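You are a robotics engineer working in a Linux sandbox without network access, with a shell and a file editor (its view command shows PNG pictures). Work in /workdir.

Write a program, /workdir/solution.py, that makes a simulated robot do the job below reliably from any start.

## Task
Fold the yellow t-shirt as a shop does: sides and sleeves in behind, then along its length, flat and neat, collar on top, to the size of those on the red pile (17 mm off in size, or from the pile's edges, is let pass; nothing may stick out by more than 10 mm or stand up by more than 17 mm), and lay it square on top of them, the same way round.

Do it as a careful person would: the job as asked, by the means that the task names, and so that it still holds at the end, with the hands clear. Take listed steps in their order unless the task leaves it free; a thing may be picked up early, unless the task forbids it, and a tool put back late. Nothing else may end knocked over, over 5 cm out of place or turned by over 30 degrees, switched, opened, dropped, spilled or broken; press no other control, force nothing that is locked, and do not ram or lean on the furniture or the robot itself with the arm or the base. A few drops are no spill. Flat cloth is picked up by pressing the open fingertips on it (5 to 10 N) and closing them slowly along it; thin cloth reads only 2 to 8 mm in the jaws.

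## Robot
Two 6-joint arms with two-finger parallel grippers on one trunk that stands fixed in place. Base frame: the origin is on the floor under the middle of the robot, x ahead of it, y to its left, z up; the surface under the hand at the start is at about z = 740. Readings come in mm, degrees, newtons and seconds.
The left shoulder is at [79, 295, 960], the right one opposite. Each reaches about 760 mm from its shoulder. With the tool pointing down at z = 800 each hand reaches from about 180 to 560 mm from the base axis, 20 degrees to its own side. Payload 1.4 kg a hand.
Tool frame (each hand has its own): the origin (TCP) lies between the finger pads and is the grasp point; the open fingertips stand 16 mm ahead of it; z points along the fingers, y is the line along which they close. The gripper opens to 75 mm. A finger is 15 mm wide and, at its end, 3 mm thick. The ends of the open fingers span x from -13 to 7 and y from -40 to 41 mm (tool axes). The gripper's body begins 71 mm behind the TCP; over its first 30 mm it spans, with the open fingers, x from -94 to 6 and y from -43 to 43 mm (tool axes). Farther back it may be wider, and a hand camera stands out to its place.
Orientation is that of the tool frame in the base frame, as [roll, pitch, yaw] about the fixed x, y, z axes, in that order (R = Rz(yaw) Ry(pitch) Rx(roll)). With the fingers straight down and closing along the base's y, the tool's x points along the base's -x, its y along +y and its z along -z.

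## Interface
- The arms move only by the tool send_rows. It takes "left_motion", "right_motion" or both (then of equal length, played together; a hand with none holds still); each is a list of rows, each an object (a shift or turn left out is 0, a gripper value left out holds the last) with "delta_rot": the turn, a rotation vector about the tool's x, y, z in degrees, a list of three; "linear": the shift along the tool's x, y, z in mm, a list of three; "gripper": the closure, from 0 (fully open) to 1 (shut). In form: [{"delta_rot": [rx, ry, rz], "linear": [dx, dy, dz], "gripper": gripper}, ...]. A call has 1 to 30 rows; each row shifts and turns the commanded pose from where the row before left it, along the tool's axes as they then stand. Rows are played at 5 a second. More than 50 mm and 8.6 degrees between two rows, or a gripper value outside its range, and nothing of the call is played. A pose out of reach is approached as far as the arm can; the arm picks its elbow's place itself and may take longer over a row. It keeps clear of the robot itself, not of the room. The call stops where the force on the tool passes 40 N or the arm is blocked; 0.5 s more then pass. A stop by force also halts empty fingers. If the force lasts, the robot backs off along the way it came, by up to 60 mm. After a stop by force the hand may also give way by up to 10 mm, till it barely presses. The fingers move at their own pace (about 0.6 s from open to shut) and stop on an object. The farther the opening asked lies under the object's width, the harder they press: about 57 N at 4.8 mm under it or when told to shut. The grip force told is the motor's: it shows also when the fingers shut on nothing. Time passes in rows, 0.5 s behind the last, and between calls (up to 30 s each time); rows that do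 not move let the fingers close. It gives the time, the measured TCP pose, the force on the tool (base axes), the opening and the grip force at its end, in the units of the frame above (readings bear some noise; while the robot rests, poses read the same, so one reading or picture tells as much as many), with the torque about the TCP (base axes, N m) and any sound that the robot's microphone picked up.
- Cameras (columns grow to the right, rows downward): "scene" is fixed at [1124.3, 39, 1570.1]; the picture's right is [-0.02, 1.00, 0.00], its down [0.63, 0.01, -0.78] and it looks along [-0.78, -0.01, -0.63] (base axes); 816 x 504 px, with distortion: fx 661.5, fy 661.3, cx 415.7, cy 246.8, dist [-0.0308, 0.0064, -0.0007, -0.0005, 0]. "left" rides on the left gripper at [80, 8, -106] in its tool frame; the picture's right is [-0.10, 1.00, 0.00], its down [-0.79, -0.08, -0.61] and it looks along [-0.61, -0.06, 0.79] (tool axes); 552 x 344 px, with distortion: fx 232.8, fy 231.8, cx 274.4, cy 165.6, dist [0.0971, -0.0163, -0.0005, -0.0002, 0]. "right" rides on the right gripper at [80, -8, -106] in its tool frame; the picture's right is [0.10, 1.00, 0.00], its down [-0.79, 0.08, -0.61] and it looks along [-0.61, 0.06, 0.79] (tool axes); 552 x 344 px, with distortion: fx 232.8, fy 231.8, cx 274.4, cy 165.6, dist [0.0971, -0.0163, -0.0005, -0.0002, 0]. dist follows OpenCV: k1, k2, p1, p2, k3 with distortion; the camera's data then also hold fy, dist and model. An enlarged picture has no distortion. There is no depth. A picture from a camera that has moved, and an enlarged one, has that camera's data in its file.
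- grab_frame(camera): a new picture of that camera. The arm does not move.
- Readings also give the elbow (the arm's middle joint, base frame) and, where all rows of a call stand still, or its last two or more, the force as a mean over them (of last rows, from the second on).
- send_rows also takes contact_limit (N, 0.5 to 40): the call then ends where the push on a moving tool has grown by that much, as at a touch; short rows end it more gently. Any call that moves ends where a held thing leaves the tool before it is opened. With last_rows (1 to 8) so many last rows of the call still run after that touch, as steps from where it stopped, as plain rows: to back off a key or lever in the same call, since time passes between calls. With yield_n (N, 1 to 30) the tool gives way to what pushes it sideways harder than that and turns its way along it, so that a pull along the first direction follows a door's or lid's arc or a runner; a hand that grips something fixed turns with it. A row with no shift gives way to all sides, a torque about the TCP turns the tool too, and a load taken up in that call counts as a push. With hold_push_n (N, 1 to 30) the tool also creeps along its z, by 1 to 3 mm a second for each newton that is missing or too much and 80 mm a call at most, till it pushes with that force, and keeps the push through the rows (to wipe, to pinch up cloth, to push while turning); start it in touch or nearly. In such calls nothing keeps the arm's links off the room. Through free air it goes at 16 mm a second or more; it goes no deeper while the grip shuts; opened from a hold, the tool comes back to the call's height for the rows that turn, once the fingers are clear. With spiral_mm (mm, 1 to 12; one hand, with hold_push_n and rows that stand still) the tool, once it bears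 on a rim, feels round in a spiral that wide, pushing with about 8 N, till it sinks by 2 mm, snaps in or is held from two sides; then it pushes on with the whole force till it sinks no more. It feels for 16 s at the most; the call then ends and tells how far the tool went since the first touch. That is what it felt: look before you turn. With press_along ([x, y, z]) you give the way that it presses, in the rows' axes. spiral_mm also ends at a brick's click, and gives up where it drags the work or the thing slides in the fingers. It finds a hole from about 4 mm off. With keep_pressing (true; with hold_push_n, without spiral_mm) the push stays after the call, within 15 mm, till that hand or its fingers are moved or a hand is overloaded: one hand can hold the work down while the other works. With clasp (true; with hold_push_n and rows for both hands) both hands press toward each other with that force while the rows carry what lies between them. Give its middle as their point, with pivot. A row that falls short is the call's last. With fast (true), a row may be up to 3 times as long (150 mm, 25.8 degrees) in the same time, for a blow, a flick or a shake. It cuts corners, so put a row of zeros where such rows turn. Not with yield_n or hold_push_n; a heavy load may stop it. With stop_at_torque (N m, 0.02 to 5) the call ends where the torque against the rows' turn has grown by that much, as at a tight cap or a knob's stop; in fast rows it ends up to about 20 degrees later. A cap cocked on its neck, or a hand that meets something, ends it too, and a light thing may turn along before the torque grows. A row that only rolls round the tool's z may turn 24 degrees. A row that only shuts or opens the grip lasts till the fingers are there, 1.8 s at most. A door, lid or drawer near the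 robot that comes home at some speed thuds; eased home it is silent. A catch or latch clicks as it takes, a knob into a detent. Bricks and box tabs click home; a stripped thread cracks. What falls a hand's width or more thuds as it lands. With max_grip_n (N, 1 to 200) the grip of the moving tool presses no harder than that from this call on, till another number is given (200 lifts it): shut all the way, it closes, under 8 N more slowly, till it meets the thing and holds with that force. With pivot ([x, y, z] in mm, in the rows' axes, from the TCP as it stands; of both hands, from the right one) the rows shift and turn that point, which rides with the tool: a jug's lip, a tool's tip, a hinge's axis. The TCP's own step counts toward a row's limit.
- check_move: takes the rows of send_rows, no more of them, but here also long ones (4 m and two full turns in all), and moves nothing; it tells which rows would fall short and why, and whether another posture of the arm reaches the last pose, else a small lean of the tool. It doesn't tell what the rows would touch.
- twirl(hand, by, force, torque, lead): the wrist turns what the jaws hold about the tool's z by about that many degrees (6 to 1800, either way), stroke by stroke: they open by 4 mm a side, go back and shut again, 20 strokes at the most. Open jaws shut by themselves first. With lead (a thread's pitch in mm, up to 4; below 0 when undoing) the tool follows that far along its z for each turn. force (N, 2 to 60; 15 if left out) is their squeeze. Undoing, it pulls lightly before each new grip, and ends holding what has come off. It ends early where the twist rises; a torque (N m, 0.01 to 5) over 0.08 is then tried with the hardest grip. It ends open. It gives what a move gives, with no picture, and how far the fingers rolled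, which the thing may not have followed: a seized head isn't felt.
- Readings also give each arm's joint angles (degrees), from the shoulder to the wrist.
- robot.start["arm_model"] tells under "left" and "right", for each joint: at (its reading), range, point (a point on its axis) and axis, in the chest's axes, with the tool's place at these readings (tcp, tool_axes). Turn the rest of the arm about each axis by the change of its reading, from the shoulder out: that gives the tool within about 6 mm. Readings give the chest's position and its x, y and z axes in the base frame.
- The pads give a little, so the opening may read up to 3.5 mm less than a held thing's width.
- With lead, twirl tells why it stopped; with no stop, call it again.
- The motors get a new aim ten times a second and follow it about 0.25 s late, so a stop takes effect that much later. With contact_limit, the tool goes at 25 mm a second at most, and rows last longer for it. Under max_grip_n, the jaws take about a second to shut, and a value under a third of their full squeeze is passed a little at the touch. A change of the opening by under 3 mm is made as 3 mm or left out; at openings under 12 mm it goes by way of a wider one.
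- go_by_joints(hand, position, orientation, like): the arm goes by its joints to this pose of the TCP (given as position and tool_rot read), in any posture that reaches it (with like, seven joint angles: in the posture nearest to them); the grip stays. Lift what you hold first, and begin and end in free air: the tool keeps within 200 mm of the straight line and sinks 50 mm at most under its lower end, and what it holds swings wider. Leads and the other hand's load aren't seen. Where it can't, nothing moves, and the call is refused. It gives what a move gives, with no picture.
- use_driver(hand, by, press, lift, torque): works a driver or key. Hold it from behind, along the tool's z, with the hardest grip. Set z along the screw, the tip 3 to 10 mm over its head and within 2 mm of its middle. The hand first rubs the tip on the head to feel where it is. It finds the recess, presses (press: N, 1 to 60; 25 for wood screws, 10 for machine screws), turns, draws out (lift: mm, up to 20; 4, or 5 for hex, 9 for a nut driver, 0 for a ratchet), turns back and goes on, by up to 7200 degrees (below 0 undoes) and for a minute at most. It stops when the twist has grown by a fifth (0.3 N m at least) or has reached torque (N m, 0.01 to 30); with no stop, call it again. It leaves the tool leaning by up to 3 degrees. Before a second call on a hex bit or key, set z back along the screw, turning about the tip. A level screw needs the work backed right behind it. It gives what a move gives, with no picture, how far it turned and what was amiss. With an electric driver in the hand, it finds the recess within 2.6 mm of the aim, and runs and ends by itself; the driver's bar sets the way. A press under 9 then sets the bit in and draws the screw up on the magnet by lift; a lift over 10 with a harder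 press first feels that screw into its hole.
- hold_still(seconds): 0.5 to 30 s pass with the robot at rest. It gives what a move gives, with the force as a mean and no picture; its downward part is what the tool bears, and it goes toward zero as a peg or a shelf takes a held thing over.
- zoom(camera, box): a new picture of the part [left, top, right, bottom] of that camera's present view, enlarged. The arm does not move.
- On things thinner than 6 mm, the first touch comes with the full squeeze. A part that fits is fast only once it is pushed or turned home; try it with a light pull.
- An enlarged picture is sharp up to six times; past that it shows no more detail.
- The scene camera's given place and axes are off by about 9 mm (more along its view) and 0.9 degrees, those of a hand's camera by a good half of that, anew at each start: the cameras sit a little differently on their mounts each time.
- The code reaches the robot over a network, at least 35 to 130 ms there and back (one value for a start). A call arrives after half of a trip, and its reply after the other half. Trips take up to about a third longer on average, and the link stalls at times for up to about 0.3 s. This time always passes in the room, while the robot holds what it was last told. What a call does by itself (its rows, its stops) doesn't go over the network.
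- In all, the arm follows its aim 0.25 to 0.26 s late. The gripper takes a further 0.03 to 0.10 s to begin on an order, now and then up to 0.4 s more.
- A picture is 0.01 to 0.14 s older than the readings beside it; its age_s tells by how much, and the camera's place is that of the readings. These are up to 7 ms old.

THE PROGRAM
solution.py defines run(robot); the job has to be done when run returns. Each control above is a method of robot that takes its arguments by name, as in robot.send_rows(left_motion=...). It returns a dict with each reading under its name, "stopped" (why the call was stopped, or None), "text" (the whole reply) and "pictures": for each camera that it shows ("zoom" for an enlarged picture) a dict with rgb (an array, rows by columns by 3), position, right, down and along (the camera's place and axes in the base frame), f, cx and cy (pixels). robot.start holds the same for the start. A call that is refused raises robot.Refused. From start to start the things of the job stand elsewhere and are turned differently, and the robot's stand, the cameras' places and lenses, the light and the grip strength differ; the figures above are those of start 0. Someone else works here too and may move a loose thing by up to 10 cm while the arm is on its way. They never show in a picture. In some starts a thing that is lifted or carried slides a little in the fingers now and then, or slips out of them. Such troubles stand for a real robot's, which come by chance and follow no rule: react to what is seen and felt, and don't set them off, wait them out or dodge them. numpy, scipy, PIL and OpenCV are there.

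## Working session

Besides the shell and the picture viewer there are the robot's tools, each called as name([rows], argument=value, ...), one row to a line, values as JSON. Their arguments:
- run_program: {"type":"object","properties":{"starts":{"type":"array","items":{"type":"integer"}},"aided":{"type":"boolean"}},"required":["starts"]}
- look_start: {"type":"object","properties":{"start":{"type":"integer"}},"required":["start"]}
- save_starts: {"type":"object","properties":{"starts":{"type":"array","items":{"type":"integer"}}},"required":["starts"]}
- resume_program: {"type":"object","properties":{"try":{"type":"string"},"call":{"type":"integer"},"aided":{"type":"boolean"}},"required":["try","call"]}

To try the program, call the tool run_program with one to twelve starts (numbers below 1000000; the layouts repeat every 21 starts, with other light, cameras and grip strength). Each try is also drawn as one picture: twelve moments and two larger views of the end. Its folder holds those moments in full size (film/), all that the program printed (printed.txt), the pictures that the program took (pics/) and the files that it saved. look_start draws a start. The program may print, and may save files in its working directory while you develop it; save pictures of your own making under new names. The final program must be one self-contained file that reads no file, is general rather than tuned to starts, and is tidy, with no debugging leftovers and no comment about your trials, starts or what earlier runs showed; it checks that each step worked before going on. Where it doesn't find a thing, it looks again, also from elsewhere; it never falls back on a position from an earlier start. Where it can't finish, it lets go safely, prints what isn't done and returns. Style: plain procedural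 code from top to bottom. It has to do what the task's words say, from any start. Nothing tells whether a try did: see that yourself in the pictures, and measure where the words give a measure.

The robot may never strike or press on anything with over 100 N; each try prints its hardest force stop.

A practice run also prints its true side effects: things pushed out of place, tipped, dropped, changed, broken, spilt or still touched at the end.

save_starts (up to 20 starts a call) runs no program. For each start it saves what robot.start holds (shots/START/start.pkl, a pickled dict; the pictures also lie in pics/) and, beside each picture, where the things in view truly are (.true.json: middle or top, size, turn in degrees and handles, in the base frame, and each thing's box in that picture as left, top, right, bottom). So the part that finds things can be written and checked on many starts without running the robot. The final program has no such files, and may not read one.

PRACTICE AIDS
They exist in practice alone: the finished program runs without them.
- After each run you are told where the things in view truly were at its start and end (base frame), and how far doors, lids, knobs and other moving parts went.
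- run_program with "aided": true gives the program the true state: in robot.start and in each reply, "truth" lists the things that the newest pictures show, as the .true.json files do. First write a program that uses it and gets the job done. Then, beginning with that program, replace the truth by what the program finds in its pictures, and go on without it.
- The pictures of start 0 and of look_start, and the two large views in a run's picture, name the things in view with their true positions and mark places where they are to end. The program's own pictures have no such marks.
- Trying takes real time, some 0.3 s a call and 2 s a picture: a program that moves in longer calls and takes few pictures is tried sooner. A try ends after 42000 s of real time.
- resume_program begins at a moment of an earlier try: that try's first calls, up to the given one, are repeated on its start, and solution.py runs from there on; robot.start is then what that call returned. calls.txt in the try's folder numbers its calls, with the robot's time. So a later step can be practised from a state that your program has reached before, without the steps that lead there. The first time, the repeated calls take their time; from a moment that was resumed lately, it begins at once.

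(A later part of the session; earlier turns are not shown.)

```bash
cd /workdir/dev; cat parts/p5_fold.py parts/p6_pile.py parts/p7_run.py
```

```text
# ---------------------------------------------------------------- folding

SIDE_GRIPS = np.array([[-140.0, 190], [-420, 145]])       # about where a sleeve and the hem are pinched
SIDE_SLACK = np.array([48.0, 32])                        # so much of the flap goes into its bend, there
COLLAR_GRIPS = mirrored([SHIRT_LENGTH / 2 - 17, 64])     # from the middle of the strip


def arc(start, end, level, last_height):
    """A flat arc that turns a flap over without pulling at the cloth that lies."""
    share = np.linspace(0, 1, 9)
    heights = last_height * share + (10 + 0.3 * length(end - start)) * np.sin(np.pi * share)
    return at_height(start + (end - start) * (1 - np.cos(np.pi * share[:, None])) / 2, level + heights)


def plan_pull(bot, pose, grips, ends, last_height, combs):
    """The move that pinches at two grips and turns the cloth over to these ends, all in the frame of a pose.

    Each of `combs` tells how far the opened fingers go on and up, to lay the flap's edge flat.
    """
    starts, ends = to_table(pose, grips), to_table(pose, ends)
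    way = unit((ends - starts).mean(0))
    tracks = [arc(start, end, bot.table_z, last_height) for start, end in zip(starts, ends)]
    move = easiest(plan_move(bot, dict(zip(hands, tracks)), dict.fromkeys(hands, bearing(way)), np.zeros(len(tracks[0])), (30, 25),
                             {hand: np.r_[on * way, up] for hand, (on, up) in zip(hands, combs)}) for hands in (HANDS, HANDS[::-1]))
    move.follows = np.eye(2) - 2 * np.outer(way, way)
    return move


def pull_cost(bot, poses, grips, ends):
    """Roughly how hard that move is at each of many poses."""
    way = unit(np.mean(ends - grips, 0))
    costs = []
    for hands in (HANDS, HANDS[::-1]):
        places = dict(zip(hands, np.moveaxis(placed(poses, ends + 20 * way), 1, 0)))
        costs.append(pinching_cost(bot, hands, poses, grips, bearing(way))
                     + ease(pair_room(bot, places), *(laying_room(bot, hand, places[hand]) for hand in hands)))
    return np.min(costs, 0)


def side_cost(bot, poses, side):
    ends = SIDE_GRIPS * [1, -1] + np.outer(bot.pile.size[1] + SIDE_SLACK - 15, [0, 1])
    return pull_cost(bot, poses, SIDE_GRIPS * [1, side], ends * [1, side])


def collar_grips(strip, pose, inset):
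    """Places just inside the strip's end beside the two corners of its collar, in its frame; so little of the end is left free to curl."""
    rim = from_table(pose, strip.outline)
    corners = np.array([rim[np.argmax(rim[:, 0] + 0.15 * side * rim[:, 1] - 1000 * (side * rim[:, 1] < 10))] for side in (1, -1)])
    corners[:, 1] = corners[:, 1].mean() + np.maximum(np.ptp(corners[:, 1]) / 2, 69) * np.array([1, -1])
    return grips_near(strip, pose, corners - [inset, 0], inset)


def collar_ends(bot, grips, strip_length):
    """Where grips at the shoulders of the strip, given from its middle, go when it is folded along its length."""
    return grips * [-1, 1] + [strip_length - 2 * (bot.pile.size[0] - 3), 0]


def pack_after(bot, strips):
    """The poses of the pack that strips with their middles at these poses give."""
    return moved(strips, SHIRT_LENGTH / 2 - 1.5 * bot.pile.size[0] - 5, 0, 180)


def pack_price(bot, packs):
    """What it adds to the work that the pack lies at these poses; it can be slid, and turned a little, at a price."""
    aside = from_table(bot.pile.pose, packs[:, :2])[:, 1]
    sliding = 1.5 + (wrap(packs[:, 2] - bot.pile.pose[2]) / 25) ** 2 + np.maximum(210 - np.abs(aside), 0) / 30
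    return ease(lying_room(bot, placed(packs, corners_of(bot.pile.size)))) + np.minimum(0.4 * tow_cost(bot, packs), sliding)


def length_cost(bot, strips):
    """Roughly how hard it is to fold strips at these poses along their length and to bring the pack to the pile."""
    return pull_cost(bot, strips, COLLAR_GRIPS, collar_ends(bot, COLLAR_GRIPS, SHIRT_LENGTH)) + pack_price(bot, pack_after(bot, strips))


def strip_price(bot, poses):
    """What it adds to the work that the shirt lies at these poses when its sides are in; it can be slid, at a price."""
    return np.minimum(0.3 * length_cost(bot, moved(poses, -SHIRT_LENGTH / 2)), 2 + np.abs(wrap(poses[:, 2] - bot.pile.pose[2] - 180)) / 120)


def folding_cost(bot, poses):
    """How hard it is to fold a shirt that lies flat at these poses."""
    sides = [side_cost(bot, poses, side) for side in (1, -1)]
    return np.minimum(*sides) + 0.6 * np.minimum(np.maximum(*sides), 4) + strip_price(bot, poses)


def through_neck(shirt, pose):
    """The pose of a flat shirt, turned about the middle of the hem so that its axis runs through the middle of the neck."""
    neck = from_table(pose, find_neck(shirt)[1][:2])
    swing = np.degrees(neck[1] / SHIRT_LENGTH) if length(neck) < 28 else 0
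    return moved(moved(pose, -SHIRT_LENGTH, 0, swing), SHIRT_LENGTH)


def folded_edge(bot, shirt, pose, side):
    """The straight edge on one side of a shirt, as the pose of its point beside the collar."""
    x, y = from_table(pose, shirt.outline).T
    on_edge = (side * y > 20) & (x > 25 - SHIRT_LENGTH) & (x < -45)
    if on_edge.sum() > 40:
        slope, offset = np.polyfit(x[on_edge], y[on_edge], 1)
        dev_say("edge", side, "at collar %.0f hem %.0f" % (side * offset, side * (offset - 430 * slope)), "rough %.1f" % np.abs(y[on_edge] - slope * x[on_edge] - offset).max())  #DEV
        if np.std(y[on_edge] - slope * x[on_edge]) < 8 and abs(slope) < 0.1 and abs(side * (offset - 100 * slope) - bot.pile.size[1] / 2) < 25:
            return moved(pose, 0, offset, np.degrees(np.arctan(slope)))
    raise Spoilt("a side is not folded in straight")


def edge_beyond(bot, views, line, side):
    """By some views, how far an edge of the cloth that faces to one side lies beyond a line: at the hem and at the collar."""
    grid = np.moveaxis(np.mgrid[15 - SHIRT_LENGTH:-40:8, -45:75], 0, -1)
    places = at_height(to_table(line, grid * [1, side]), bot.table_z + 7).astype(np.float32)
    points = []
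    for view in views:
        bare, yellow, _ = np.moveaxis(seen_at(bot, view, view.masks, places) > 127, -1, 0)
        points.append(grid[:, :-14][yellow[:, :-14] & ~yellow[:, 1:-13] & bare[:, 6:-8] & bare[:, 14:]])
    x, y = np.vstack(points).T
    dev_edge(bot, side, x, y)  #DEV
    if len(x) < 8:
        return None
    return least_squares(lambda ends: np.r_[(np.interp(x, [-SHIRT_LENGTH, 0], ends) - y) / 5, np.diff(ends) / 15],
                         [np.median(y)] * 2, loss="cauchy").x


def onto_line(bot, marks, line, side, other_edge):
    """The shifts of the hands, still holding a side's flap, that roll its fold onto a line."""
    views = [snap(bot, hand) for hand in marks]
    beyond = edge_beyond(bot, views, line, side)
    if beyond is None:
        return {hand: mark - tip_now(bot, hand) - np.r_[12 * side * heading(line[2] + 90), 0] for hand, mark in marks.items()}
    opposite = None if other_edge is None else edge_beyond(bot, views, other_edge, -side)
    dev_say("   beyond", beyond, "opposite", opposite)  #DEV
    beyond = beyond + (0 if opposite is None else np.clip(opposite.mean(), -20, 20))
    pulls = {hand: 2 * np.interp(from_table(line, mark[:2])[0], [-SHIRT_LENGTH, 0], beyond) for hand, mark in marks.items()}
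    return {hand: np.r_[-side * np.clip(pull, -20, 40) * heading(line[2] + 90), 0] for hand, pull in pulls.items()}


def find_unfolded(bot, pose, folded_side):
    """Look at a shirt that should lie flat near a pose, but for one folded side (0 for none)."""
    shirt = find_shirt(bot, to_table(pose, SHIRT_CORNERS), 5)
    pose = flat_pose(bot, shirt, pose, RIM_Y * folded_side < 55, 13)
    if pose is None:
        raise Spoilt("the shirt no longer lies flat")
    return shirt, pose


def find_strip(bot, pose):
    """Look at the shirt, which should lie near a pose with both sides in; gives it with the pose of its middle and its size."""
    wanted = np.array([SHIRT_LENGTH, bot.pile.size[1]])
    strip = find_shirt(bot, to_table(pose, corners_of(wanted + 40)), 7)
    pose, size = measure_folded(strip, pose[2])
    dev_folded(bot, strip, pose, size)  #DEV
    if (np.abs(size - wanted) > [45, 22]).any():
        raise Spoilt("the sides are not folded in to the pile's width")
    return strip, pose, size


def try_move(bot, shirt, pose, cost_at, plan_at):
    """Do the move that `plan_at` plans, or else slide the shirt to where it is easier.

    Tells whether the move was done (None after a slide), and gives the pose at which the shirt is to be looked for.
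    """
    move = plan_at(pose)
    dev_say("try at", pose, "strain %.1f" % move.strain, "rough %.1f" % cost_at(pose[None])[0])  #DEV
    if move.strain > EASY or cost_at(pose[None])[0] > EASY + 5:
        goal = make_way(bot, shirt, pose, cost_at, plan_at, move.strain)
        if goal is not None:
            return None, goal
        if move.strain > 5 * EASY:
            raise Spoilt("the shirt is not folded: the arms can't reach round it")
    return carry_out(bot, move), pose


def fold_side(bot, shirt, pose, side, folded_side):
    """Fold one side in with its sleeve; gives the pose at which the shirt then lies."""
    misses, width = 0, bot.pile.size[1]
    for _ in range(8):
        other_edge = folded_edge(bot, shirt, pose, folded_side) if folded_side else None
        line = moved(other_edge, 0, side * width, side * 0.7) if folded_side else moved(through_neck(shirt, pose), 0, side * width / 2)
        grips = grips_near(shirt, pose, np.array([sleeve_tip(shirt, pose, side), HEM_CORNER * [1, side]]), 13 + 3 * misses)
        ends = from_table(pose, to_table(line, from_table(line, to_table(pose, grips)) * [1, -1] + np.outer(SIDE_SLACK, [0, side])))

        def cost_at(poses):
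            return pull_cost(bot, poses, grips, ends) + (strip_price(bot, poses) if folded_side else 0.4 * np.minimum(side_cost(bot, poses, -side), 4))

        def plan_at(pose):
            move = plan_pull(bot, pose, grips, ends, 22, [(25, 8), (25, -3)])
            move.kind, move.opening = "side", 26 + 5 * misses
            move.trim = lambda bot, marks: onto_line(bot, marks, line, side, other_edge)
            dev_line(line, side)  #DEV
            return move

        done, pose = try_move(bot, shirt, pose, cost_at, plan_at)
        if done:
            return pose
        misses += done is not None
        shirt, pose = find_unfolded(bot, pose, folded_side)
    raise Spoilt("a side is not folded in")


def fold_length(bot, pose):
    """Fold the collar end of the long strip, whose middle is near this pose, over its hem; gives the pose of the pack."""
    misses = 0
    for _ in range(8):
        strip, pose, size = find_strip(bot, pose)
        grips = collar_grips(strip, pose, 10 + 4 * misses)

        def plan_at(pose):
            move = plan_pull(bot, pose, grips, collar_ends(bot, grips, size[0]), 28, [(28, -6)] * 2)
            move.kind, move.opening, move.trim = "length", 32 + 4 * misses, onto_marks
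            move.strain += 0.7 * pack_price(bot, pack_after(bot, pose[None]))[0]
            return move

        done, pose = try_move(bot, strip, pose, lambda poses: length_cost(bot, poses), plan_at)
        if done:
            return pack_after(bot, pose)
        misses += done is not None
    raise Spoilt("the shirt is not folded along its length")


def fold(bot, shirt, pose):
    """Fold a shirt that lies flat and face down; gives the pose of the pack, which has the collar on top."""
    first = min((1, -1), key=lambda side: side_cost(bot, pose[None], side)[0])
    pose = fold_side(bot, shirt, pose, first, 0)
    shirt, pose = find_unfolded(bot, pose, first)
    pose = fold_side(bot, shirt, pose, -first, first)
    return fold_length(bot, moved(pose, -SHIRT_LENGTH / 2))
# ---------------------------------------------------------------- onto the pile

HIGHEST = PILE_HEIGHT / 2 + 17                           # above the pile, for any part of the pack
BITE = 9.0                                               # a pinch so near the pack's edge takes all its layers
ALL_LAYERS = 4.4                                         # the least opening at which the jaws hold them all
# Places on the pack's rim by which it can be nudged, in halves of its size.
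NUDGE_GRIPS = np.array([[-1, y] for y in (-0.75, -0.4, 0, 0.4, 0.75)] + [[x, y] for x in (-0.5, -0.1, 0.35) for y in (-1, 1)])


def find_pack(bot, pose, level):
    """Look at the folded shirt, which should lie on a level near a pose; gives it with its pose and its size."""
    seen = find_shirt(bot, to_table(pose, corners_of(bot.pile.size + 40)), level + 12 - bot.table_z)
    pack = whole_thickness(bot, seen, 1, level)
    pose, size = measure_folded(pack, pose[2])
    dev_folded(bot, pack, pose, size)  #DEV
    if (size - bot.pile.size > [30, 30]).any() or (size - bot.pile.size < [-45, -22]).any():
        raise Spoilt("the shirt is not folded to the pile's size")
    return pack, pose, size


def tow_grips(bot, poses):
    """Where packs at these poses have to be pinched, in their own frame, so that they follow straight to the pile."""
    ahead, aside = from_table(bot.pile.pose, poses[:, :2]).T
    return np.c_[-5 - 60 * ahead / np.maximum(np.abs(aside), 1), -np.sign(aside) * (bot.pile.size[1] / 2 - BITE)]


def tow_cost(bot, poses):
    """Roughly how hard it is to draw packs at these poses onto the pile. They should lie beside it, a little ahead."""
    grips = tow_grips(bot, poses)
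    starts, ends = moved(poses, grips[:, :1], grips[:, 1:])[:, :2], to_table(bot.pile.pose, grips)
    reach = np.min([ease(pinching_room(bot, hand, starts, poses[:, 2] + 90) + 15, 735 - length(ends - bot.arms[hand].root[:2]))
                    for hand in HANDS], 0)
    gap = np.abs(from_table(bot.pile.pose, poses[:, :2])[:, 1]) - bot.pile.size[1]
    return reach + ((grips[:, 0] + 40) / 20) ** 2 + ((gap - 55) / 50) ** 2 + (wrap(poses[:, 2] - bot.pile.pose[2]) / 5) ** 2


def plan_tow(bot, pose, grip, dip):
    """The move by which a hand draws the pack up onto the pile, with the pinched side lifted clear of the pile's edge.

    The outer finger dips to the table to get under the lowest layer. The pack creeps toward its collar, which is allowed for.
    """
    start, end = to_table(pose, grip), to_table(bot.pile.pose, grip - [4, 0])
    total = max(length(end - start), 170)
    gone = np.r_[0, 0, np.linspace(15, total - 50, 6), total - np.array([31, 19, 7, 0])]
    heights = np.r_[-PILE_HEIGHT, -17, np.interp(gone[2:-4], [15, 55, 110, total - 50], [12, 42, 72, 85]), 81, 64, 42, 14]
    track = at_height(start + np.outer(gone / total, end - start), bot.pile.top + heights)
    turns = wrap(bot.pile.pose[2] - pose[2]) * gone / total
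    move = easiest(plan_move(bot, {hand: track}, {hand: pose[2] + 90 * np.sign(grip[1])}, turns, (12, 8), dip=dip) for hand in HANDS)
    move.kind, move.opening, move.force, move.follows, move.trim = "tow", 54.0, 9.0, np.eye(2), onto_marks
    move.strain += 0.7 * tow_cost(bot, pose[None])[0]
    return move


def tow_onto_pile(bot, pose):
    """Bring the pack, which lies near this pose, beside the pile and then onto it."""
    find_pile(bot)
    misses = 0
    for _ in range(8):
        pack, pose, size = find_pack(bot, pose, bot.table_z)
        pose = moved(pose, max(bot.pile.size[0] - size[0], 0) / 2)       # a collar that is turned up falls back on the way

        def plan_at(at):
            grip = grips_near(pack, pose, tow_grips(bot, at[None]) * [1, 1.3], BITE + 4 + 3 * misses)[0]
            move = plan_tow(bot, at, grip, 13 + 4 * misses)
            move.thinnest = max(ALL_LAYERS - 0.25 * misses ** 2, THINNEST)
            return move

        done, goal = try_move(bot, pack, pose, lambda poses: tow_cost(bot, poses), plan_at)
        if done:
            return
        misses, pose = misses + (done is not None), goal
    raise Spoilt("the folded shirt is not on the pile")


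def plan_nudge(bot, pack, pose, size):
    """The short pull at its rim that brings the pack most nearly square on the pile; None if none helps.

    Drawn at a grip, the pack turns as a trailer does, once the slack is taken up.
    """
    corners = corners_of(size)
    wanted = from_table(pose, to_table(bot.pile.pose, corners)) - corners
    pulls = np.mgrid[-70:71:2, -70:71:2].reshape(2, -1).T.astype(float)
    options = []
    for grip, place in zip(grips_near(pack, pose, size / 2 * NUDGE_GRIPS, BITE), NUDGE_GRIPS):
        turns = (grip[0] * pulls[:, 1] - grip[1] * pulls[:, 0]) / (85 ** 2 + length(grip) ** 2)
        left = wanted - pulls[:, None] - turns[:, None, None] * ((corners - grip)[:, ::-1] * [-1, 1])
        errors = np.sqrt((left ** 2).sum(-1).mean(1)) + 1000 * (unit(pulls) @ unit(grip) < 0.2)
        options.append((errors.min(), grip, pulls[errors.argmin()], 0 if place[0] == -1 else 90))
    for error, grip, pull, across in sorted(options, key=lambda option: option[0]):
        if error < 0.8 * np.sqrt((wanted ** 2).sum(1).mean()) and off_pile(bot, to_table(pose, grip)) < -8:
            start, end = to_table(pose, [grip, grip + pull + 5 * unit(pull)])
            move = plan_draw(bot, [start], [end], bot.pile.top, pose[2] + across, wrap(bot.pile.pose[2] - pose[2]))
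            move.kind, move.opening, move.trim = "nudge", 46.0, onto_marks
            dev_say("nudge", grip, pull, "left %.1f" % error, "strain %.1f" % move.strain)  #DEV
            if move.strain < 2 * EASY:
                return move


def heights_of(bot, pack, pose):
    """Points of the pack on the pile with their heights above it: where the pattern of the cloth agrees between the views."""
    def blur(layers, width):
        return ndimage.gaussian_filter(layers, (0, width, width)[-layers.ndim:])

    grid = to_table(pose, np.moveaxis(np.mgrid[-130:131:2, -110:111:2], 0, -1))
    places = np.array([view.told[0] for view in pack.views])
    views = [view for i, view in enumerate(pack.views) if (length(places[:i] - places[i]) > 60).all()]
    lights = [np.log(view.rgb[..., :2].mean(-1, dtype=np.float32) + 4) for view in views]
    levels, agreement = np.arange(0, 71, 2.0), []
    for z in levels:
        points = at_height(grid, bot.pile.top + z).astype(np.float32)
        seen = np.array([seen_at(bot, view, view.masks, points)[..., 1] > 127 for view in views], np.float32)
        light = seen * [seen_at(bot, view, light, points) for view, light in zip(views, lights)]
        pattern = seen * (blur(light, 0.7) / (blur(seen, 0.7) + 1e-6) - blur(light, 3) / (blur(seen, 3) + 1e-6))
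        pattern /= np.sqrt(blur(pattern ** 2, 5) + 1e-5)
        agreement.append(blur(pattern.sum(0) ** 2 - (pattern ** 2).sum(0), 5) / (blur(seen.sum(0) ** 2 - seen.sum(0), 5) + 0.5))
    sure = (np.max(agreement, 0) > 0.4) & (map_value(pack.distance, grid) < -8)
    heights = levels[np.argmax(agreement, 0)]
    patches, _ = ndimage.label(sure & (ndimage.morphological_gradient(heights, 3) < 9))
    kept = (patches > 0) & (np.bincount(patches.ravel())[patches] > 400)
    return at_height(grid[kept], heights[kept])


def pat(bot, place):
    """Press the half-open fingertips on the pack near a place, with both well inside its rim."""
    x, y = from_table(bot.pile.pose, place)
    jaws = 90 if bot.pile.size[0] / 2 - abs(x) < bot.pile.size[1] / 2 - abs(y) else 0
    inside = bot.pile.size / 2 - 20 - 15 * heading(jaws)
    track = at_height(to_table(bot.pile.pose, np.clip([[x, y]] * 2, -inside, inside)), bot.pile.top + np.array([4, 9]))
    move = easiest(plan_move(bot, {hand: track}, {hand: bot.pile.pose[2] + jaws}, np.zeros(2), (25, 30)) for hand in HANDS)
    ways = move.strain < 2 * EASY and come_down(bot, move.paths, (45, 12), 40)
    dev_say("PAT", from_table(bot.pile.pose, place), "strain %.1f" % move.strain)  #DEV
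    if ways:
        (hand, path), = move.paths.items()
        play(bot, {hand: ways[hand] + [path[0]] + [pushing(bot.arms[hand], path[0], [0, 0, -force]) for force in (3, 6, 6)]}, speed=200)
        regain_aim(bot)
        play(bot, backed_off(bot, {hand: joints_now(bot, hand)}, (1, 40, 110)), speed=np.array([200, 200, 400]))


def peaks_of(points):
    """The places of the highest few of these points of the pack, where they stand up."""
    points, peaks = points[points[:, 2] > HIGHEST - 6], []
    while len(points) and len(peaks) < 3:
        top = points[points[:, 2] >= points[:, 2].max() - 2, :2]
        peaks.append(top[length(top - top.mean(0)).argmin()])
        points = points[length(points[:, :2] - peaks[-1]) > 50]
    return peaks


def off_corners(bot, pose, size):
    """How far the corners of a pack lie from those of the pile, at the most along or across it."""
    return np.abs(from_table(bot.pile.pose, to_table(pose, corners_of(size))) - corners_of(bot.pile.size)).max()


def faults_of(bot, pack, pose, size, points):
    """What is amiss with the pack on the pile, of which these points of its top are known."""
    corners = from_table(bot.pile.pose, to_table(pose, corners_of(size)))  #DEV
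    red = np.all([colour_map(bot, pack.views, 2, z) for z in (bot.table_z + 5, bot.pile.top)], 0) & (pack.distance > 22)
    checks = {"it is not of the pile's size": np.abs(size - bot.pile.size).max() > 15,
              "it is not square on the pile": off_corners(bot, pose, size) > 16 or red.sum() > 250,
              "cloth sticks out": off_box(from_table(pose, pack.outline), -size / 2, size / 2).max() > 10,
              "cloth stands up": (points[:, 2] > HIGHEST + 2).sum() > 20,
              "the collar is not on top": not shows_front(bot, pack, moved(pose, size[0] / 2 - 4), bot.pile.top + 15, 45, 0.03)}
    dev_verdict(bot, pack, pose, size, points, corners, red)  #DEV
    return [fault for fault, found in checks.items() if found]


def tidy_on_pile(bot):
    """Nudge the pack till it lies square on the pile, and pat it flat; gives what is then still amiss."""
    nudges = pats = 0
    while True:
        pack, pose, size = find_pack(bot, bot.pile.pose, bot.pile.top)
        off = np.abs(from_table(bot.pile.pose, to_table(pose, corners_of(size))) - corners_of(size)).max()
        dev_say("ON PILE", from_table(bot.pile.pose, pose[:2]), "turn %.1f" % wrap(pose[2] - bot.pile.pose[2]), "size", size, "off %.1f" % off)  #DEV
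        move = off > 7 and off_corners(bot, pose, size) > 13 and nudges < 6 and plan_nudge(bot, pack, pose, size)
        if move:
            carry_out(bot, move)
            nudges += 1
            continue
        points = heights_of(bot, pack, pose)
        dev_heights(bot, pose, points)  #DEV
        if pats == 2 or not peaks_of(points):
            return faults_of(bot, pack, pose, size, points)
        for peak in peaks_of(points):
            pat(bot, peak)
        pats += 1
# ---------------------------------------------------------------- the job

def do_job(bot):
    """Spread, fold and stack the shirt, afresh while it doesn't come out well and there is time; gives what is amiss at the end."""
    survey(bot)
    find_pile(bot)
    while True:
        try:
            tow_onto_pile(bot, fold(bot, *spread(bot)))
            faults = tidy_on_pile(bot)
        except Spoilt as reason:
            faults = [str(reason)]
        dev_spoilt(bot, faults)  #DEV
        if not faults or bot.reply["time_s"] > PATIENCE - 400:
            return faults


def run(robot):
    bot = wake(robot)
    try:
        faults = do_job(bot)
    except (GiveUp, robot.Refused) as reason:
        faults = [str(reason)]
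        if any(holding(bot, hand) for hand in HANDS):
            let_go(bot, {hand: [] for hand in HANDS})
    print("Not done: " + "; ".join(faults) if faults else "The shirt is folded and lies on the pile.")
    travel(bot, dict.fromkeys(HANDS, PARKED), FULL_OPENING)
```

```bash
cd /workdir/dev; cat hooks.py; cat mock.py; cat build.py
```

```text
# ================= development hooks
import os, sys, time, pickle, traceback
np.set_printoptions(precision=1,suppress=True,linewidth=220)
try: START=int(os.getcwd().split('start')[-1].split('_')[0])
except Exception: START=0
DEV=SimpleNamespace(last='heap',marks=[],t0=time.time(),limit=215*60,peeks=True,spoilt=0)
def dev_say(*a): print(*a,flush=True)
def _things(bot,name): return [t for t in (getattr(bot.robot,'truth',None) or []) if name in t['name']]
def slim(bot):
    return {k:v for k,v in vars(bot).items() if k in('errors','arms','scene_errors','table','table_z','pile','mounts','casts','fingertips')}|{'lenses':{h:{k:v for k,v in l.items() if k!='rgb'} for h,l in bot.lenses.items()}}
def dev_pile(bot): print('PILE',bot.pile.pose,bot.pile.size,[(t['centre'],t['yaw']) for t in _things(bot,'red')])
def dev_look(bot,shirt,height):
    bot.robot.note('look',what=DEV.last,bot=slim(bot),views=[{a:b for a,b in vars(v).items() if a not in('masks','rgb')} for v in shirt.views],outline=shirt.outline,truth=bot.robot.truth,marks=DEV.marks,height=height)
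    y=_things(bot,'yellow'); print(f'LOOK #{bot.robot.n} after {DEV.last} t={(time.time()-DEV.t0)/60:.0f}min area',len(shirt.points)*4,'views',len(shirt.views),{k:y[0][k] for k in('centre','top_z')} if y else None,[t['centre'] for t in _things(bot,'red')] if height>40 else '',flush=True)
    DEV.marks=[]
    if getattr(DEV,'check',None): print('   after release',edge_beyond(bot,shirt.views[1:],*DEV.check)); DEV.check=None
    if time.time()-DEV.t0>DEV.limit: raise GiveUp('dev time limit')
def dev_neck(bot,pose):
    y=_things(bot,'yellow'); return ('neck',from_table(pose,y[0]['neck'][:2])) if y else ''
def dev_truth_face(bot,pose):
    y=_things(bot,'yellow')
    if not y: return None
    c=from_table(pose,np.array(y[0]['own_corners'])[:,:2])[:,1]; return bool(c[3]>c[2])
def dev_face(bot,pose,picture,score):
    face=dev_truth_face(bot,pose); bot.robot.note('collar',picture=picture.astype('f2'),face=face,pose=pose,after=DEV.last,neck=dev_neck(bot,pose)); print('FACE truly','up' if face else 'down','score %.3f'%score,'WRONG' if face!=(score>0.042) else '',dev_neck(bot,pose))
def dev_edge(bot,side,x,y):
    bins=[(a,(x>=a)&(x<a+80)) for a in range(-420,-30,80)]; print('   edge pts',side,len(x),' '.join(f'{a+40}:{np.median(y[m]):.0f}({m.sum()})' for a,m in bins if m.any()))
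def dev_line(line,side): DEV.line=line,side
def dev_trimmed(bot,move,marks,done):
    if done and move.trim:
        if move.kind=='side': move.trim(bot,marks); DEV.check=DEV.line
        print('   trimmed',{h:tip_now(bot,h)-m for h,m in marks.items()})
def dev_move(bot,move):
    DEV.last=getattr(move,'kind','slide'); slide=DEV.last=='slide'
    P={h:tip_pose(bot.arms[h],p[[0,-1 if slide else -3]]) for h,p in move.paths.items()}; DEV.marks=[p for t,_ in P.values() for p in t]
    print('MOVE',DEV.last,'strain %.1f'%move.strain,'cost %.1f'%getattr(move,'cost',0),getattr(move,'lay',getattr(move,'goal','')),*[f"{h} {t[0]}->{t[1]} jaws {bearing(T[:,:,1])} lean {np.degrees(np.arccos(-T[:,2,2]))}" for h,(t,T) in P.items()],getattr(move,'dev',''),flush=True)
    bot.robot.note('move',kind=DEV.last,paths=move.paths)
def dev_note(bot,what,move):
    i={'missed':0,'got':0,'slid':-1}.get(what,-3)
    print('  ',what,*[f"{h} {tip_now(bot,h)-tip_pose(bot.arms[h],p[i])[0]} w{bot.reply[h+'_gripper_width']}" for h,p in move.paths.items()],bot.reply['stopped'] or '',flush=True)
    if what in('missed','lost'): DEV.last+=' '+what; print(bot.reply['text'][:400])
    if what in('laid','lost','missed','slid') and DEV.peeks:
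        dev_peek(bot,np.mean([tip_now(bot,h) for h in move.paths],0),260,f'{DEV.last} {what}')
def dev_peek(bot,point,half,tag):
    lens=bot.robot.start['pictures']['scene']; v=SimpleNamespace(camera='scene',nudge=np.zeros(3),told=told_pose(lens)); W,H=816,504
    C,A=camera_pose(bot,v); c=pixels_of(lens,(point-C)@A); r=lens['f']*half/length(point-C)*np.array([1,H/W]); c=np.clip(c,r,[W,H]-r)
    try: bot.robot.zoom(camera='scene',box=np.clip(np.r_[c-r,c+r],0,[W,H,W,H]).astype(int).tolist()); bot.robot.note('peek',tag=tag)
    except Exception as e: print('peek',e)
def dev_folded(bot,shirt,pose,size):
    out=off_box(from_table(pose,shirt.outline),-size/2,size/2); print('FOLDED',pose,size,'out %.1f in %.1f'%(out.max(),out.min()),dev_neck(bot,pose)); bot.robot.note('box',pose=pose,size=size)
def dev_spoilt(bot,faults):
    print('SPOILT' if faults else 'DONE',*faults); DEV.spoilt+=1
def dev_heights(bot,pose,points):
    y=_things(bot,'yellow'); h=points[:,2]
    if len(h): print('HEIGHTS n',len(h),'median',np.median(h),'p99',np.percentile(h,99),'max',h.max(),'at',from_table(bot.pile.pose,points[h.argmax(),:2]),'true',y[0]['top_z']-782 if y else None)
    DEV.last='pats'
def dev_verdict(bot,pack,pose,size,points,corners,red):
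    y=_things(bot,'yellow'); r=[t for t in _things(bot,'red') if t['centre'][2]>760]
    print('VERDICT size',size-bot.pile.size,'corners',(corners-corners_of(bot.pile.size)).ravel(),'out %.1f'%off_box(from_table(pose,pack.outline),-size/2,size/2).max(),'red',red.sum())
    if y and r:
        P=np.r_[r[0]['centre'][:2],r[0]['yaw']+90.]; print('   true corners',from_table(P,np.array(y[0]['corners'])[:,:2]).ravel(),'neck',from_table(P,y[0]['neck'][:2]),'top',y[0]['top_z']-782)
V=SimpleNamespace()
_run=run
def run(robot):
    print(V)
    try: _run(Rec(robot))
    except Exception: traceback.print_exc(file=sys.stdout)
    print('END cpu',time.process_time(),'min',(time.time()-DEV.t0)/60); print(' '*3000)
"""Kinematic mock: the cloth does what is meant."""
import sys,io,contextlib,os; os.environ['OPENBLAS_NUM_THREADS']='1'
import lib
from lib import *
from t_feas import fake,blob,lay as LAY
S=pickle.load(open('/workdir/dev/setA.pkl','rb'))
diag=shape_of(np.unpackbits(S[45]['patch']).reshape(MAP_SHAPE)>0).outline
a,b=diag[diag[:,1].argmax()],diag[diag[:,1].argmin()]
DIAG=from_table(np.r_[(a+b)/2,bearing(a-b)+90],diag)   # cuff at +y
class Robot:
    Refused=RuntimeError; truth=[]; n=0
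    def __init__(s):
        s.pose={h:tip_pose(AS_TOLD[h],PARKED) for h in HANDS}; s.pose={h:(t+T@TIP_TO_TCP,T) for h,(t,T) in s.pose.items()}; s.w=dict.fromkeys(HANDS,75.); s.gap=1e3; s.low=1e3; s.rows=0; s.calls=0
    def note(s,*a,**k): pass
    def reply(s):
        d=dict(stopped=None,text='',time_s=s.rows*0.2+s.calls*0.6)
        for h,(p,T) in s.pose.items(): d[h+'_position']=p; d[h+'_tool_rot']=Rotation.from_matrix(T).as_euler('xyz',degrees=True); d[h+'_gripper_width']=s.w[h]
        return d
    def send_rows(s,fast=False,**k):
        s.calls+=1
        for i in range(len(next(iter(k.values())))):
            for key,rows in k.items():
                h=key[:-7]; p,T=s.pose[h]; r=rows[i]; s.pose[h]=p+T@r['linear'],T@twist(r['delta_rot'])
                assert length(np.array(r['linear']))<=(150 if fast else 50) and length(np.array(r['delta_rot']))<=(25.8 if fast else 8.6)
                if 'gripper' in r: s.w[h]=max(3,75*(1-r['gripper']))
            B=[arm_balls(AS_TOLD[h],read_joints(s.reply(),h)) for h in HANDS]; g=room_between(*B); l=min(room_around(x,740) for x in B); s.rows+=1
            who='<'.join(f.name for f in traceback.extract_stack()[-4:-2][::-1])+f'[{i}]'
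            if l<-12 and 'let_go' in who: print('LOW',l,i,[(read_joints(s.reply(),h),tip_pose(AS_TOLD[h],read_joints(s.reply(),h))[0]) for h in HANDS])
            if g<s.gap: s.gap,s.gw=g,who
            if l<s.low and 'pinch' not in who: s.low,s.lw=l,who+('P' if min(room_around(x,0) for x in B)<=l else 'T')
        return s.reply()
def one(start,face):
    bot=fake(start); bot.robot=R=Robot(); bot.reply=R.reply(); bot.aim={h:PARKED.copy() for h in HANDS}; bot.aim_lost=set(); lib.DEV.peeks=False
    lib.onto_line=lambda bot,marks,*a:{h:np.zeros(3) for h in marks}
    W=SimpleNamespace(poly=np.array(LAY[start]['yellow'][:2])+110*heading(np.arange(0,360,40.)),face=face,pose=None,log=[],pat=0,tug=TUG)
    LO={h:lookouts(h) for h in HANDS}; rng=np.random.default_rng(start)
    def find_shirt(bot,near=None,height=3):
        travel(bot,{h:LO[h][rng.integers(2000)] for h in HANDS},75); return blob(W.poly)
    lib.find_shirt=find_shirt; lib.survey=lambda b:0; lib.find_pile=lambda b:0; lib.shows_front=lambda b,s,p,l:W.face; lib.whole_thickness=lambda b,seen,c,l:seen; lib.heights_of=lambda b,p,q:np.array([[*to_table(q,[100,20]),45.]]*30 if not W.pat else np.zeros((0,3))); lib.faults_of=lambda *a:[]; lib.dev_heights=lambda *a:0
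    def log(kind,move):
        if len(W.log)>17: raise GiveUp('long')
        W.log.append(f"{kind}{'' if W.pose is None else '@%.0f'%wrap(W.pose[2])}:{move.strain:.0f}"+(f'!gap{R.gap:.0f}:{R.gw}' if R.gap<19 else '')+(f'!low{R.low:.0f}:{R.lw}' if R.low<-3 else '')); R.gap=R.low=1e3
    def carry(bot,move):
        CARRY(bot,move); tips=[tip_pose(bot.arms[h],p[[0,-3]])[0][:,:2] for h,p in move.paths.items()]; k=move.kind
        if k=='line': W.poly=to_table(move.lay,[[15,0],[-200,70],[-480,0],[-200,-70]]); W.pose=None
        if k in('ends','shoulders'): side=np.sign(from_table(move.lay,tips[0][1])[1])
        if k=='ends': W.poly=to_table(move.lay,DIAG*[1,side])
        if k=='shoulders': W.pose=moved(move.lay,50+rng.normal()*5,rng.normal()*5,rng.normal()*2); W.own=SHIRT_CORNERS.copy(); W.face=W.face==(side>0)
        if k=='shoulders' and W.tug and not W.face: W.own[:,0]-=30*(W.own[:,0]>-80); W.tug-=1
        if k=='tug': W.own=SHIRT_CORNERS.copy()
        if k=='side': sd=np.sign(from_table(W.pose,tips[0][0])[1]); W.own=np.vstack([between(a,b,30) for a,b in zip(W.own,np.roll(W.own,-1,0))])[::3 if len(W.own)<50 else 30]; W.own=W.own[sd*W.own[:,1]<94]; i=np.argmax(length(W.own-np.roll(W.own,1,0))); W.own=np.insert(W.own,i,[[-20,94],[-430,94]] if sd>0 else [[-430,-94],[-20,-94]],0)
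        if k=='length': W.pose=pack_after(bot,moved(W.pose,-215)); W.own=corners_of(bot.pile.size)
        if k=='tow': k+='(%.0f,%.0f,%.0f)'%(*from_table(bot.pile.pose,W.pose[:2]),wrap(W.pose[2]-bot.pile.pose[2])); W.pose=moved(bot.pile.pose,*rng.normal(size=3)*[9,9,4])
        if k=='nudge': W.pose=bot.pile.pose
        if W.pose is not None: W.poly=to_table(W.pose,W.own)
        log(k,move); return True
    def sl(bot,move):
        SLIDE(bot,move); W.pose=np.r_[move.goal[:2]+(W.pose[:2]-W.cur[:2])@turn(2,move.goal[2]-W.cur[2])[:2,:2].T,move.goal[2]+W.pose[2]-W.cur[2]]; W.poly=to_table(W.pose,W.own); log('SLIDE',move)
    def mw(bot,shirt,pose,*a): W.cur=pose; return MW(bot,shirt,pose,*a)
    lib.carry_out=carry; lib.slide=sl; lib.make_way=mw
    def pat_(bot,*a):
        PAT(bot,*a); W.pat+=1; log('pat',SimpleNamespace(strain=0))
    lib.pat=pat_
    def spoilt(bot,r):
        if r: raise GiveUp('spoilt '+str(r))
    lib.dev_spoilt=spoilt; t=time.process_time()
    try: lib.do_job(bot)
    except GiveUp as e: W.log.append('FAIL '+str(e))
    except Exception: W.log.append('ERR '+traceback.format_exc())
    return f"{start} {'up' if face else 'dn'} {time.process_time()-t:.0f}s T{R.reply()['time_s']:.0f} "+' '.join(W.log)
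CARRY,SLIDE,MW,PAT=lib.carry_out,lib.slide,lib.make_way,lib.pat; TUG=int(os.environ.get('TUG',0))
def quiet(a):
    with contextlib.redirect_stdout(io.StringIO()) as f: r=one(*a)
    open(f'/tmp/mock_{a[0]}_{a[1]}.txt','w').write(f.getvalue()); return r
if __name__=='__main__':
    from multiprocessing import Pool
    jobs=[(int(a.rstrip('ud')),f) for a in sys.argv[1:] for f in {'u':[True],'d':[False]}.get(a[-1],[True,False])]
    with Pool(2) as p:
        for r in p.imap(quiet,jobs): print(r,flush=True)
"""build.py [dev|final]"""
import glob,sys,re
src='\n\n'.join(open(f).read() for f in sorted(glob.glob('/workdir/dev/parts/p*.py')))
rec=open('/workdir/dev/rec.py').read(); rec=rec[rec.index('import time'):rec.index('def load')]
dev=src+'\n\n'+rec+open('/workdir/dev/hooks.py').read()
open('/workdir/dev/lib.py','w').write(dev)
if sys.argv[1:]==['dev']: open('/workdir/solution.py','w').write(dev)
if sys.argv[1:]==['final']: open('/workdir/solution.py','w').write(''.join(l for l in src.splitlines(True) if not l.rstrip().endswith('#DEV')))
```

```bash
cd /workdir/dev; cat t_feas.py; cat t_pile5.py; cat summ.py; timeout 500 ./py t_pile5.py 030_start55
```

```text
from dbg import *
import pickle
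lay=pickle.load(open('/workdir/dev/layouts.pkl','rb'))
def fake(s):
    t=lay[s]['red'][0] if lay[s]['red'] else dict(centre=[720,-101],yaw=-45)
    return SimpleNamespace(arms=AS_TOLD,table=lay[s]['table'],table_z=740.,fold_back=True,pile=SimpleNamespace(pose=np.r_[t['centre'][:2],t['yaw']+90.],size=np.array([224.5,186]),top=782.))
def blob(tips):
    p=np.zeros(MAP_SHAPE,'u1'); cv2.fillPoly(p,[np.round((np.array(tips)-MAP_ORIGIN)/CELL)[:,::-1].astype(np.int32)],1); return shape_of(p>0)
def show(n,m): print(f' {n}:',None if m is None else f'{getattr(m,"lay","")} c{getattr(m,"cost",0):.1f} s{m.strain:.1f}',end=';')
if __name__=='__main__':
  for s in map(int,sys.argv[1:]):
    bot=fake(s); t=time.time(); print(s,end=' ')
    m=plan_draw_out(bot,(np.array(lay[s]['yellow'][:2],float),0.)); show('draw',m)
    if not m: print(); continue
    o=to_table(m.lay,[[15,0],[-200,90],[-480,0],[-200,-90]]); m=plan_by_ends(bot,blob(o),o[[0,2]]); show('ends',m)
    if not m: print(); continue
    o=to_table(m.lay,np.array([[0,255],[0,-255],[-300,-125]])*[1,m.side])
    for face in (True,False):
      for bot.fold_back in (True,False):
        h=plan_by_side(bot,blob(o),o[[2,1]],1,face); show(f'\n     side up={face} back={bot.fold_back}',h)
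        if h and face==(h.side==1):
            pose=h.pose; print(' pose',pose,end='')
            for sg in ([h.side] if h.folds else [1,-1]):
                show('sl',plan_pull(bot,[(to_table(pose,CUFF_GRIP*[1,sg]),pose[2]+90)],[to_table(pose,[-143,-17*sg])]))
            show('len',plan_pull(bot,[(to_table(pose,[-416,0]),pose[2])],[to_table(pose,[-40,0])]))
            show('len2',plan_pull(bot,[(to_table(pose,[-416,y]),pose[2]) for y in(68,-68)],[to_table(pose,[-40,y]) for y in (68,-68)]))
            show('carry',plan_onto_pile(bot,np.r_[to_table(pose,[-222,0]),pose[2]],True,np.r_[to_table(bot.pile.pose,[-110,0]),bot.pile.pose[2]]))
    print('  t',round(time.time()-t),flush=True)
from dbg import *
import lib
run=sys.argv[1]; R=Replay(run); bot=wake(R); survey(bot)
keep=[]; WT=lib.whole_thickness
def wt(bot,seen,c,l): s=WT(bot,seen,c,l); keep.append((seen,s)); return s
lib.whole_thickness=wt; find_pile(bot); seen,s=keep[0]
pickle.dump((slim(bot),pack(seen.views)),open(f'/tmp/pile_{run}.pkl','wb'))
c=bot.pile.pose[:2]; im=top_view(bot,s.views,c,500,1.2,z=775).copy(); cv2.polylines(im,[top_px(s.outline,c,500,1.2)],True,(0,0,255),1)
ims=[im]+[v.rgb for v in seen.views]; sheet([cv2.resize(i,(480,int(480*i.shape[0]/i.shape[1]))) if j else i for j,i in enumerate(ims)],'/workdir/view/a.png',4,labels=['top']+[v.camera for v in seen.views])
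import sys,glob,re
for d in sorted(glob.glob(f'/workdir/runs/{sys.argv[1]}_start*'),key=lambda d:int(d.split('start')[-1])):
    s=int(d.split('start')[-1])
    if sys.argv[2:] and str(s) not in sys.argv[2:]: continue
    out=[]
    for l in open(d+'/printed.txt'):
        w=l.split()
        if not w: continue
        if w[0]=='MOVE': out.append({'shoulders':'sh','slide':'~'}.get(w[1],w[1]))
        elif w[0] in('missed','lost'): out[-1]+='!'+w[0][0]
        elif w[0]=='LOOK' and out: out[-1]+=w[1]
        elif w[0]=='FACE': out.append(('U' if w[2]=='up' else 'D')+('(WRONG)' if 'WRONG' in l else ''))
        elif w[0] in('SPOILT','DONE','Not','The','Traceback','VERDICT','PAT'): out.append('\n     **'+l.strip()[:110]+'**' if w[0]!='PAT' else 'pat')
        elif w[0]=='ON': out.append('['+l.strip()[8:]+']')
        elif w[0]=='END': out.append(f'cpu {float(w[2]):.0f} min {float(w[4]):.0f}')
    print(s,f'(L{s%21}):',*out)
PILE [ 119.  -514.1  -58.2] [223.4 187.5] [([116.0, -514.0, 771.0], -146.0), ([114.0, -513.0, 750.0], -149.0)]
```

```bash
cd /workdir/dev; cat t_map.py; cat t_face5.py; cat t_hard.py; cat t_x10.py; ./py t_map.py 14 16 17 11 13 19
```

```text
from t_feas import *
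ims=[];lab=[]
for s in map(int,sys.argv[1:]):
    bot=fake(s); g=top_grid(np.array([430.,0]),1500,3)[100:400]; im=np.full(g.shape[:2]+(3,),255,'u1')
    im[table_room(bot,g)>0]=200
    L,R=[pinching_room(bot,h,g)>0 for h in HANDS]; im[L]=(150,200,255); im[R]=(255,220,150); im[L&R]=(120,220,120)
    im[off_pile(bot,g)<0]=(220,40,40); im[off_platform(g)<0]=90
    P=lambda p:top_px(p,np.array([430.,0]),1500,3)-[0,100]
    cv2.line(im,tuple(P(bot.pile.pose[:2]).tolist()),tuple(P(to_table(bot.pile.pose,[110,0])).tolist()),(0,0,0),2)
    cv2.circle(im,tuple(P(np.array(lay[s]['yellow'][:2])).tolist()),30,(200,180,0),2)
    ims.append(im); lab.append(f'{s} {bot.pile.pose}')
sheet(ims,'/workdir/view/a.png',3,labels=lab)
exec(open('t_face4.py').read().split("F=np.array")[0].replace("not in('pats'","in('pats'"))
for k in K: print(k['run'],k['n'],k['face'],'%.3f %.4f %.4f'%(k['score'],score(k,q=35,blur=1.3,aside=45),score(k,q=35,blur=1.3,aside=45,half=22,lo=40)))
from t_feas import *
for s in map(int,sys.argv[1:]):
    bot=fake(s); P=all_poses(bot); P=moved(P,215); print('layout',s)
    for side,folded in ((1,0),(-1,0),(1,-1),(-1,1)):
        rim=LYING_RIM.copy(); 
        if folded: rim[:,1]=folded*np.minimum(folded*rim[:,1],93)
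        rooms=lying_room(bot,placed(P,rim)).min(1); ok=rooms>-60; Q=P[ok]; c=side_cost(bot,Q,side)+ease(rooms[ok])
        ends = SIDE_GRIPS * [1, -1] + np.outer(bot.pile.size[1] + SIDE_SLACK - 15, [0, 1])
        out=[]
        for lo in range(0,360,30):
            m=np.flatnonzero((Q[:,2]%360>=lo)&(Q[:,2]%360<lo+30))
            if len(m):
                i=m[c[m].argmin()]
                if c[i]<14: out.append(f"{Q[i]} c{c[i]:.1f} r{rooms[ok][i]:.0f} s{plan_pull(bot,Q[i],SIDE_GRIPS*[1,side],ends*[1,side],22,[(25,8),(25,-3)]).strain:.1f}")
        print(' side',side,'folded',folded,*out,sep=' | ')
    Q=all_poses(bot); rooms=lying_room(bot,placed(Q,corners_of([430,186]))).min(1); Q=Q[rooms>-60]; rooms=rooms[rooms>-60]; E=collar_ends(bot,SHOULDER_GRIPS,430); c=pull_cost(bot,Q,SHOULDER_GRIPS,E)+ease(rooms)
    print(' length',*[f"{Q[i]} c{c[i]:.1f} r{rooms[i]:.0f} s{plan_pull(bot,Q[i],SHOULDER_GRIPS,E,28,[(28,-6)]*2).strain:.1f}" for i in best_few(Q,c,4)],sep=' | ')
    Q=all_poses(bot); c=tow_cost(bot,Q)+ease(lying_room(bot,placed(Q,corners_of(bot.pile.size))))
    print(' tow',*[f"{Q[i]} c{c[i]:.1f} s{plan_tow(bot,Q[i],tow_grips(bot,Q[i][None])[0]).strain:.1f}" for i in best_few(Q,c,2)],sep=' | ')
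from dbg import *
import lib
name,bot,views,k=looks('030_start35')[-1]
shirt=shape_of(colour_map(bot,views,1,bot.table_z+3))
PD=lib.plan_move
def pm(bot,tracks,*a,**k):
    m=PD(bot,tracks,*a,**k); print({h:(t[0],t[-1]) for h,t in tracks.items()},m.strain,[strain(bot,h,p) for h,p in m.paths.items()]); return m
lib.plan_move=pm
print(plan_line(bot,shirt,None))
```

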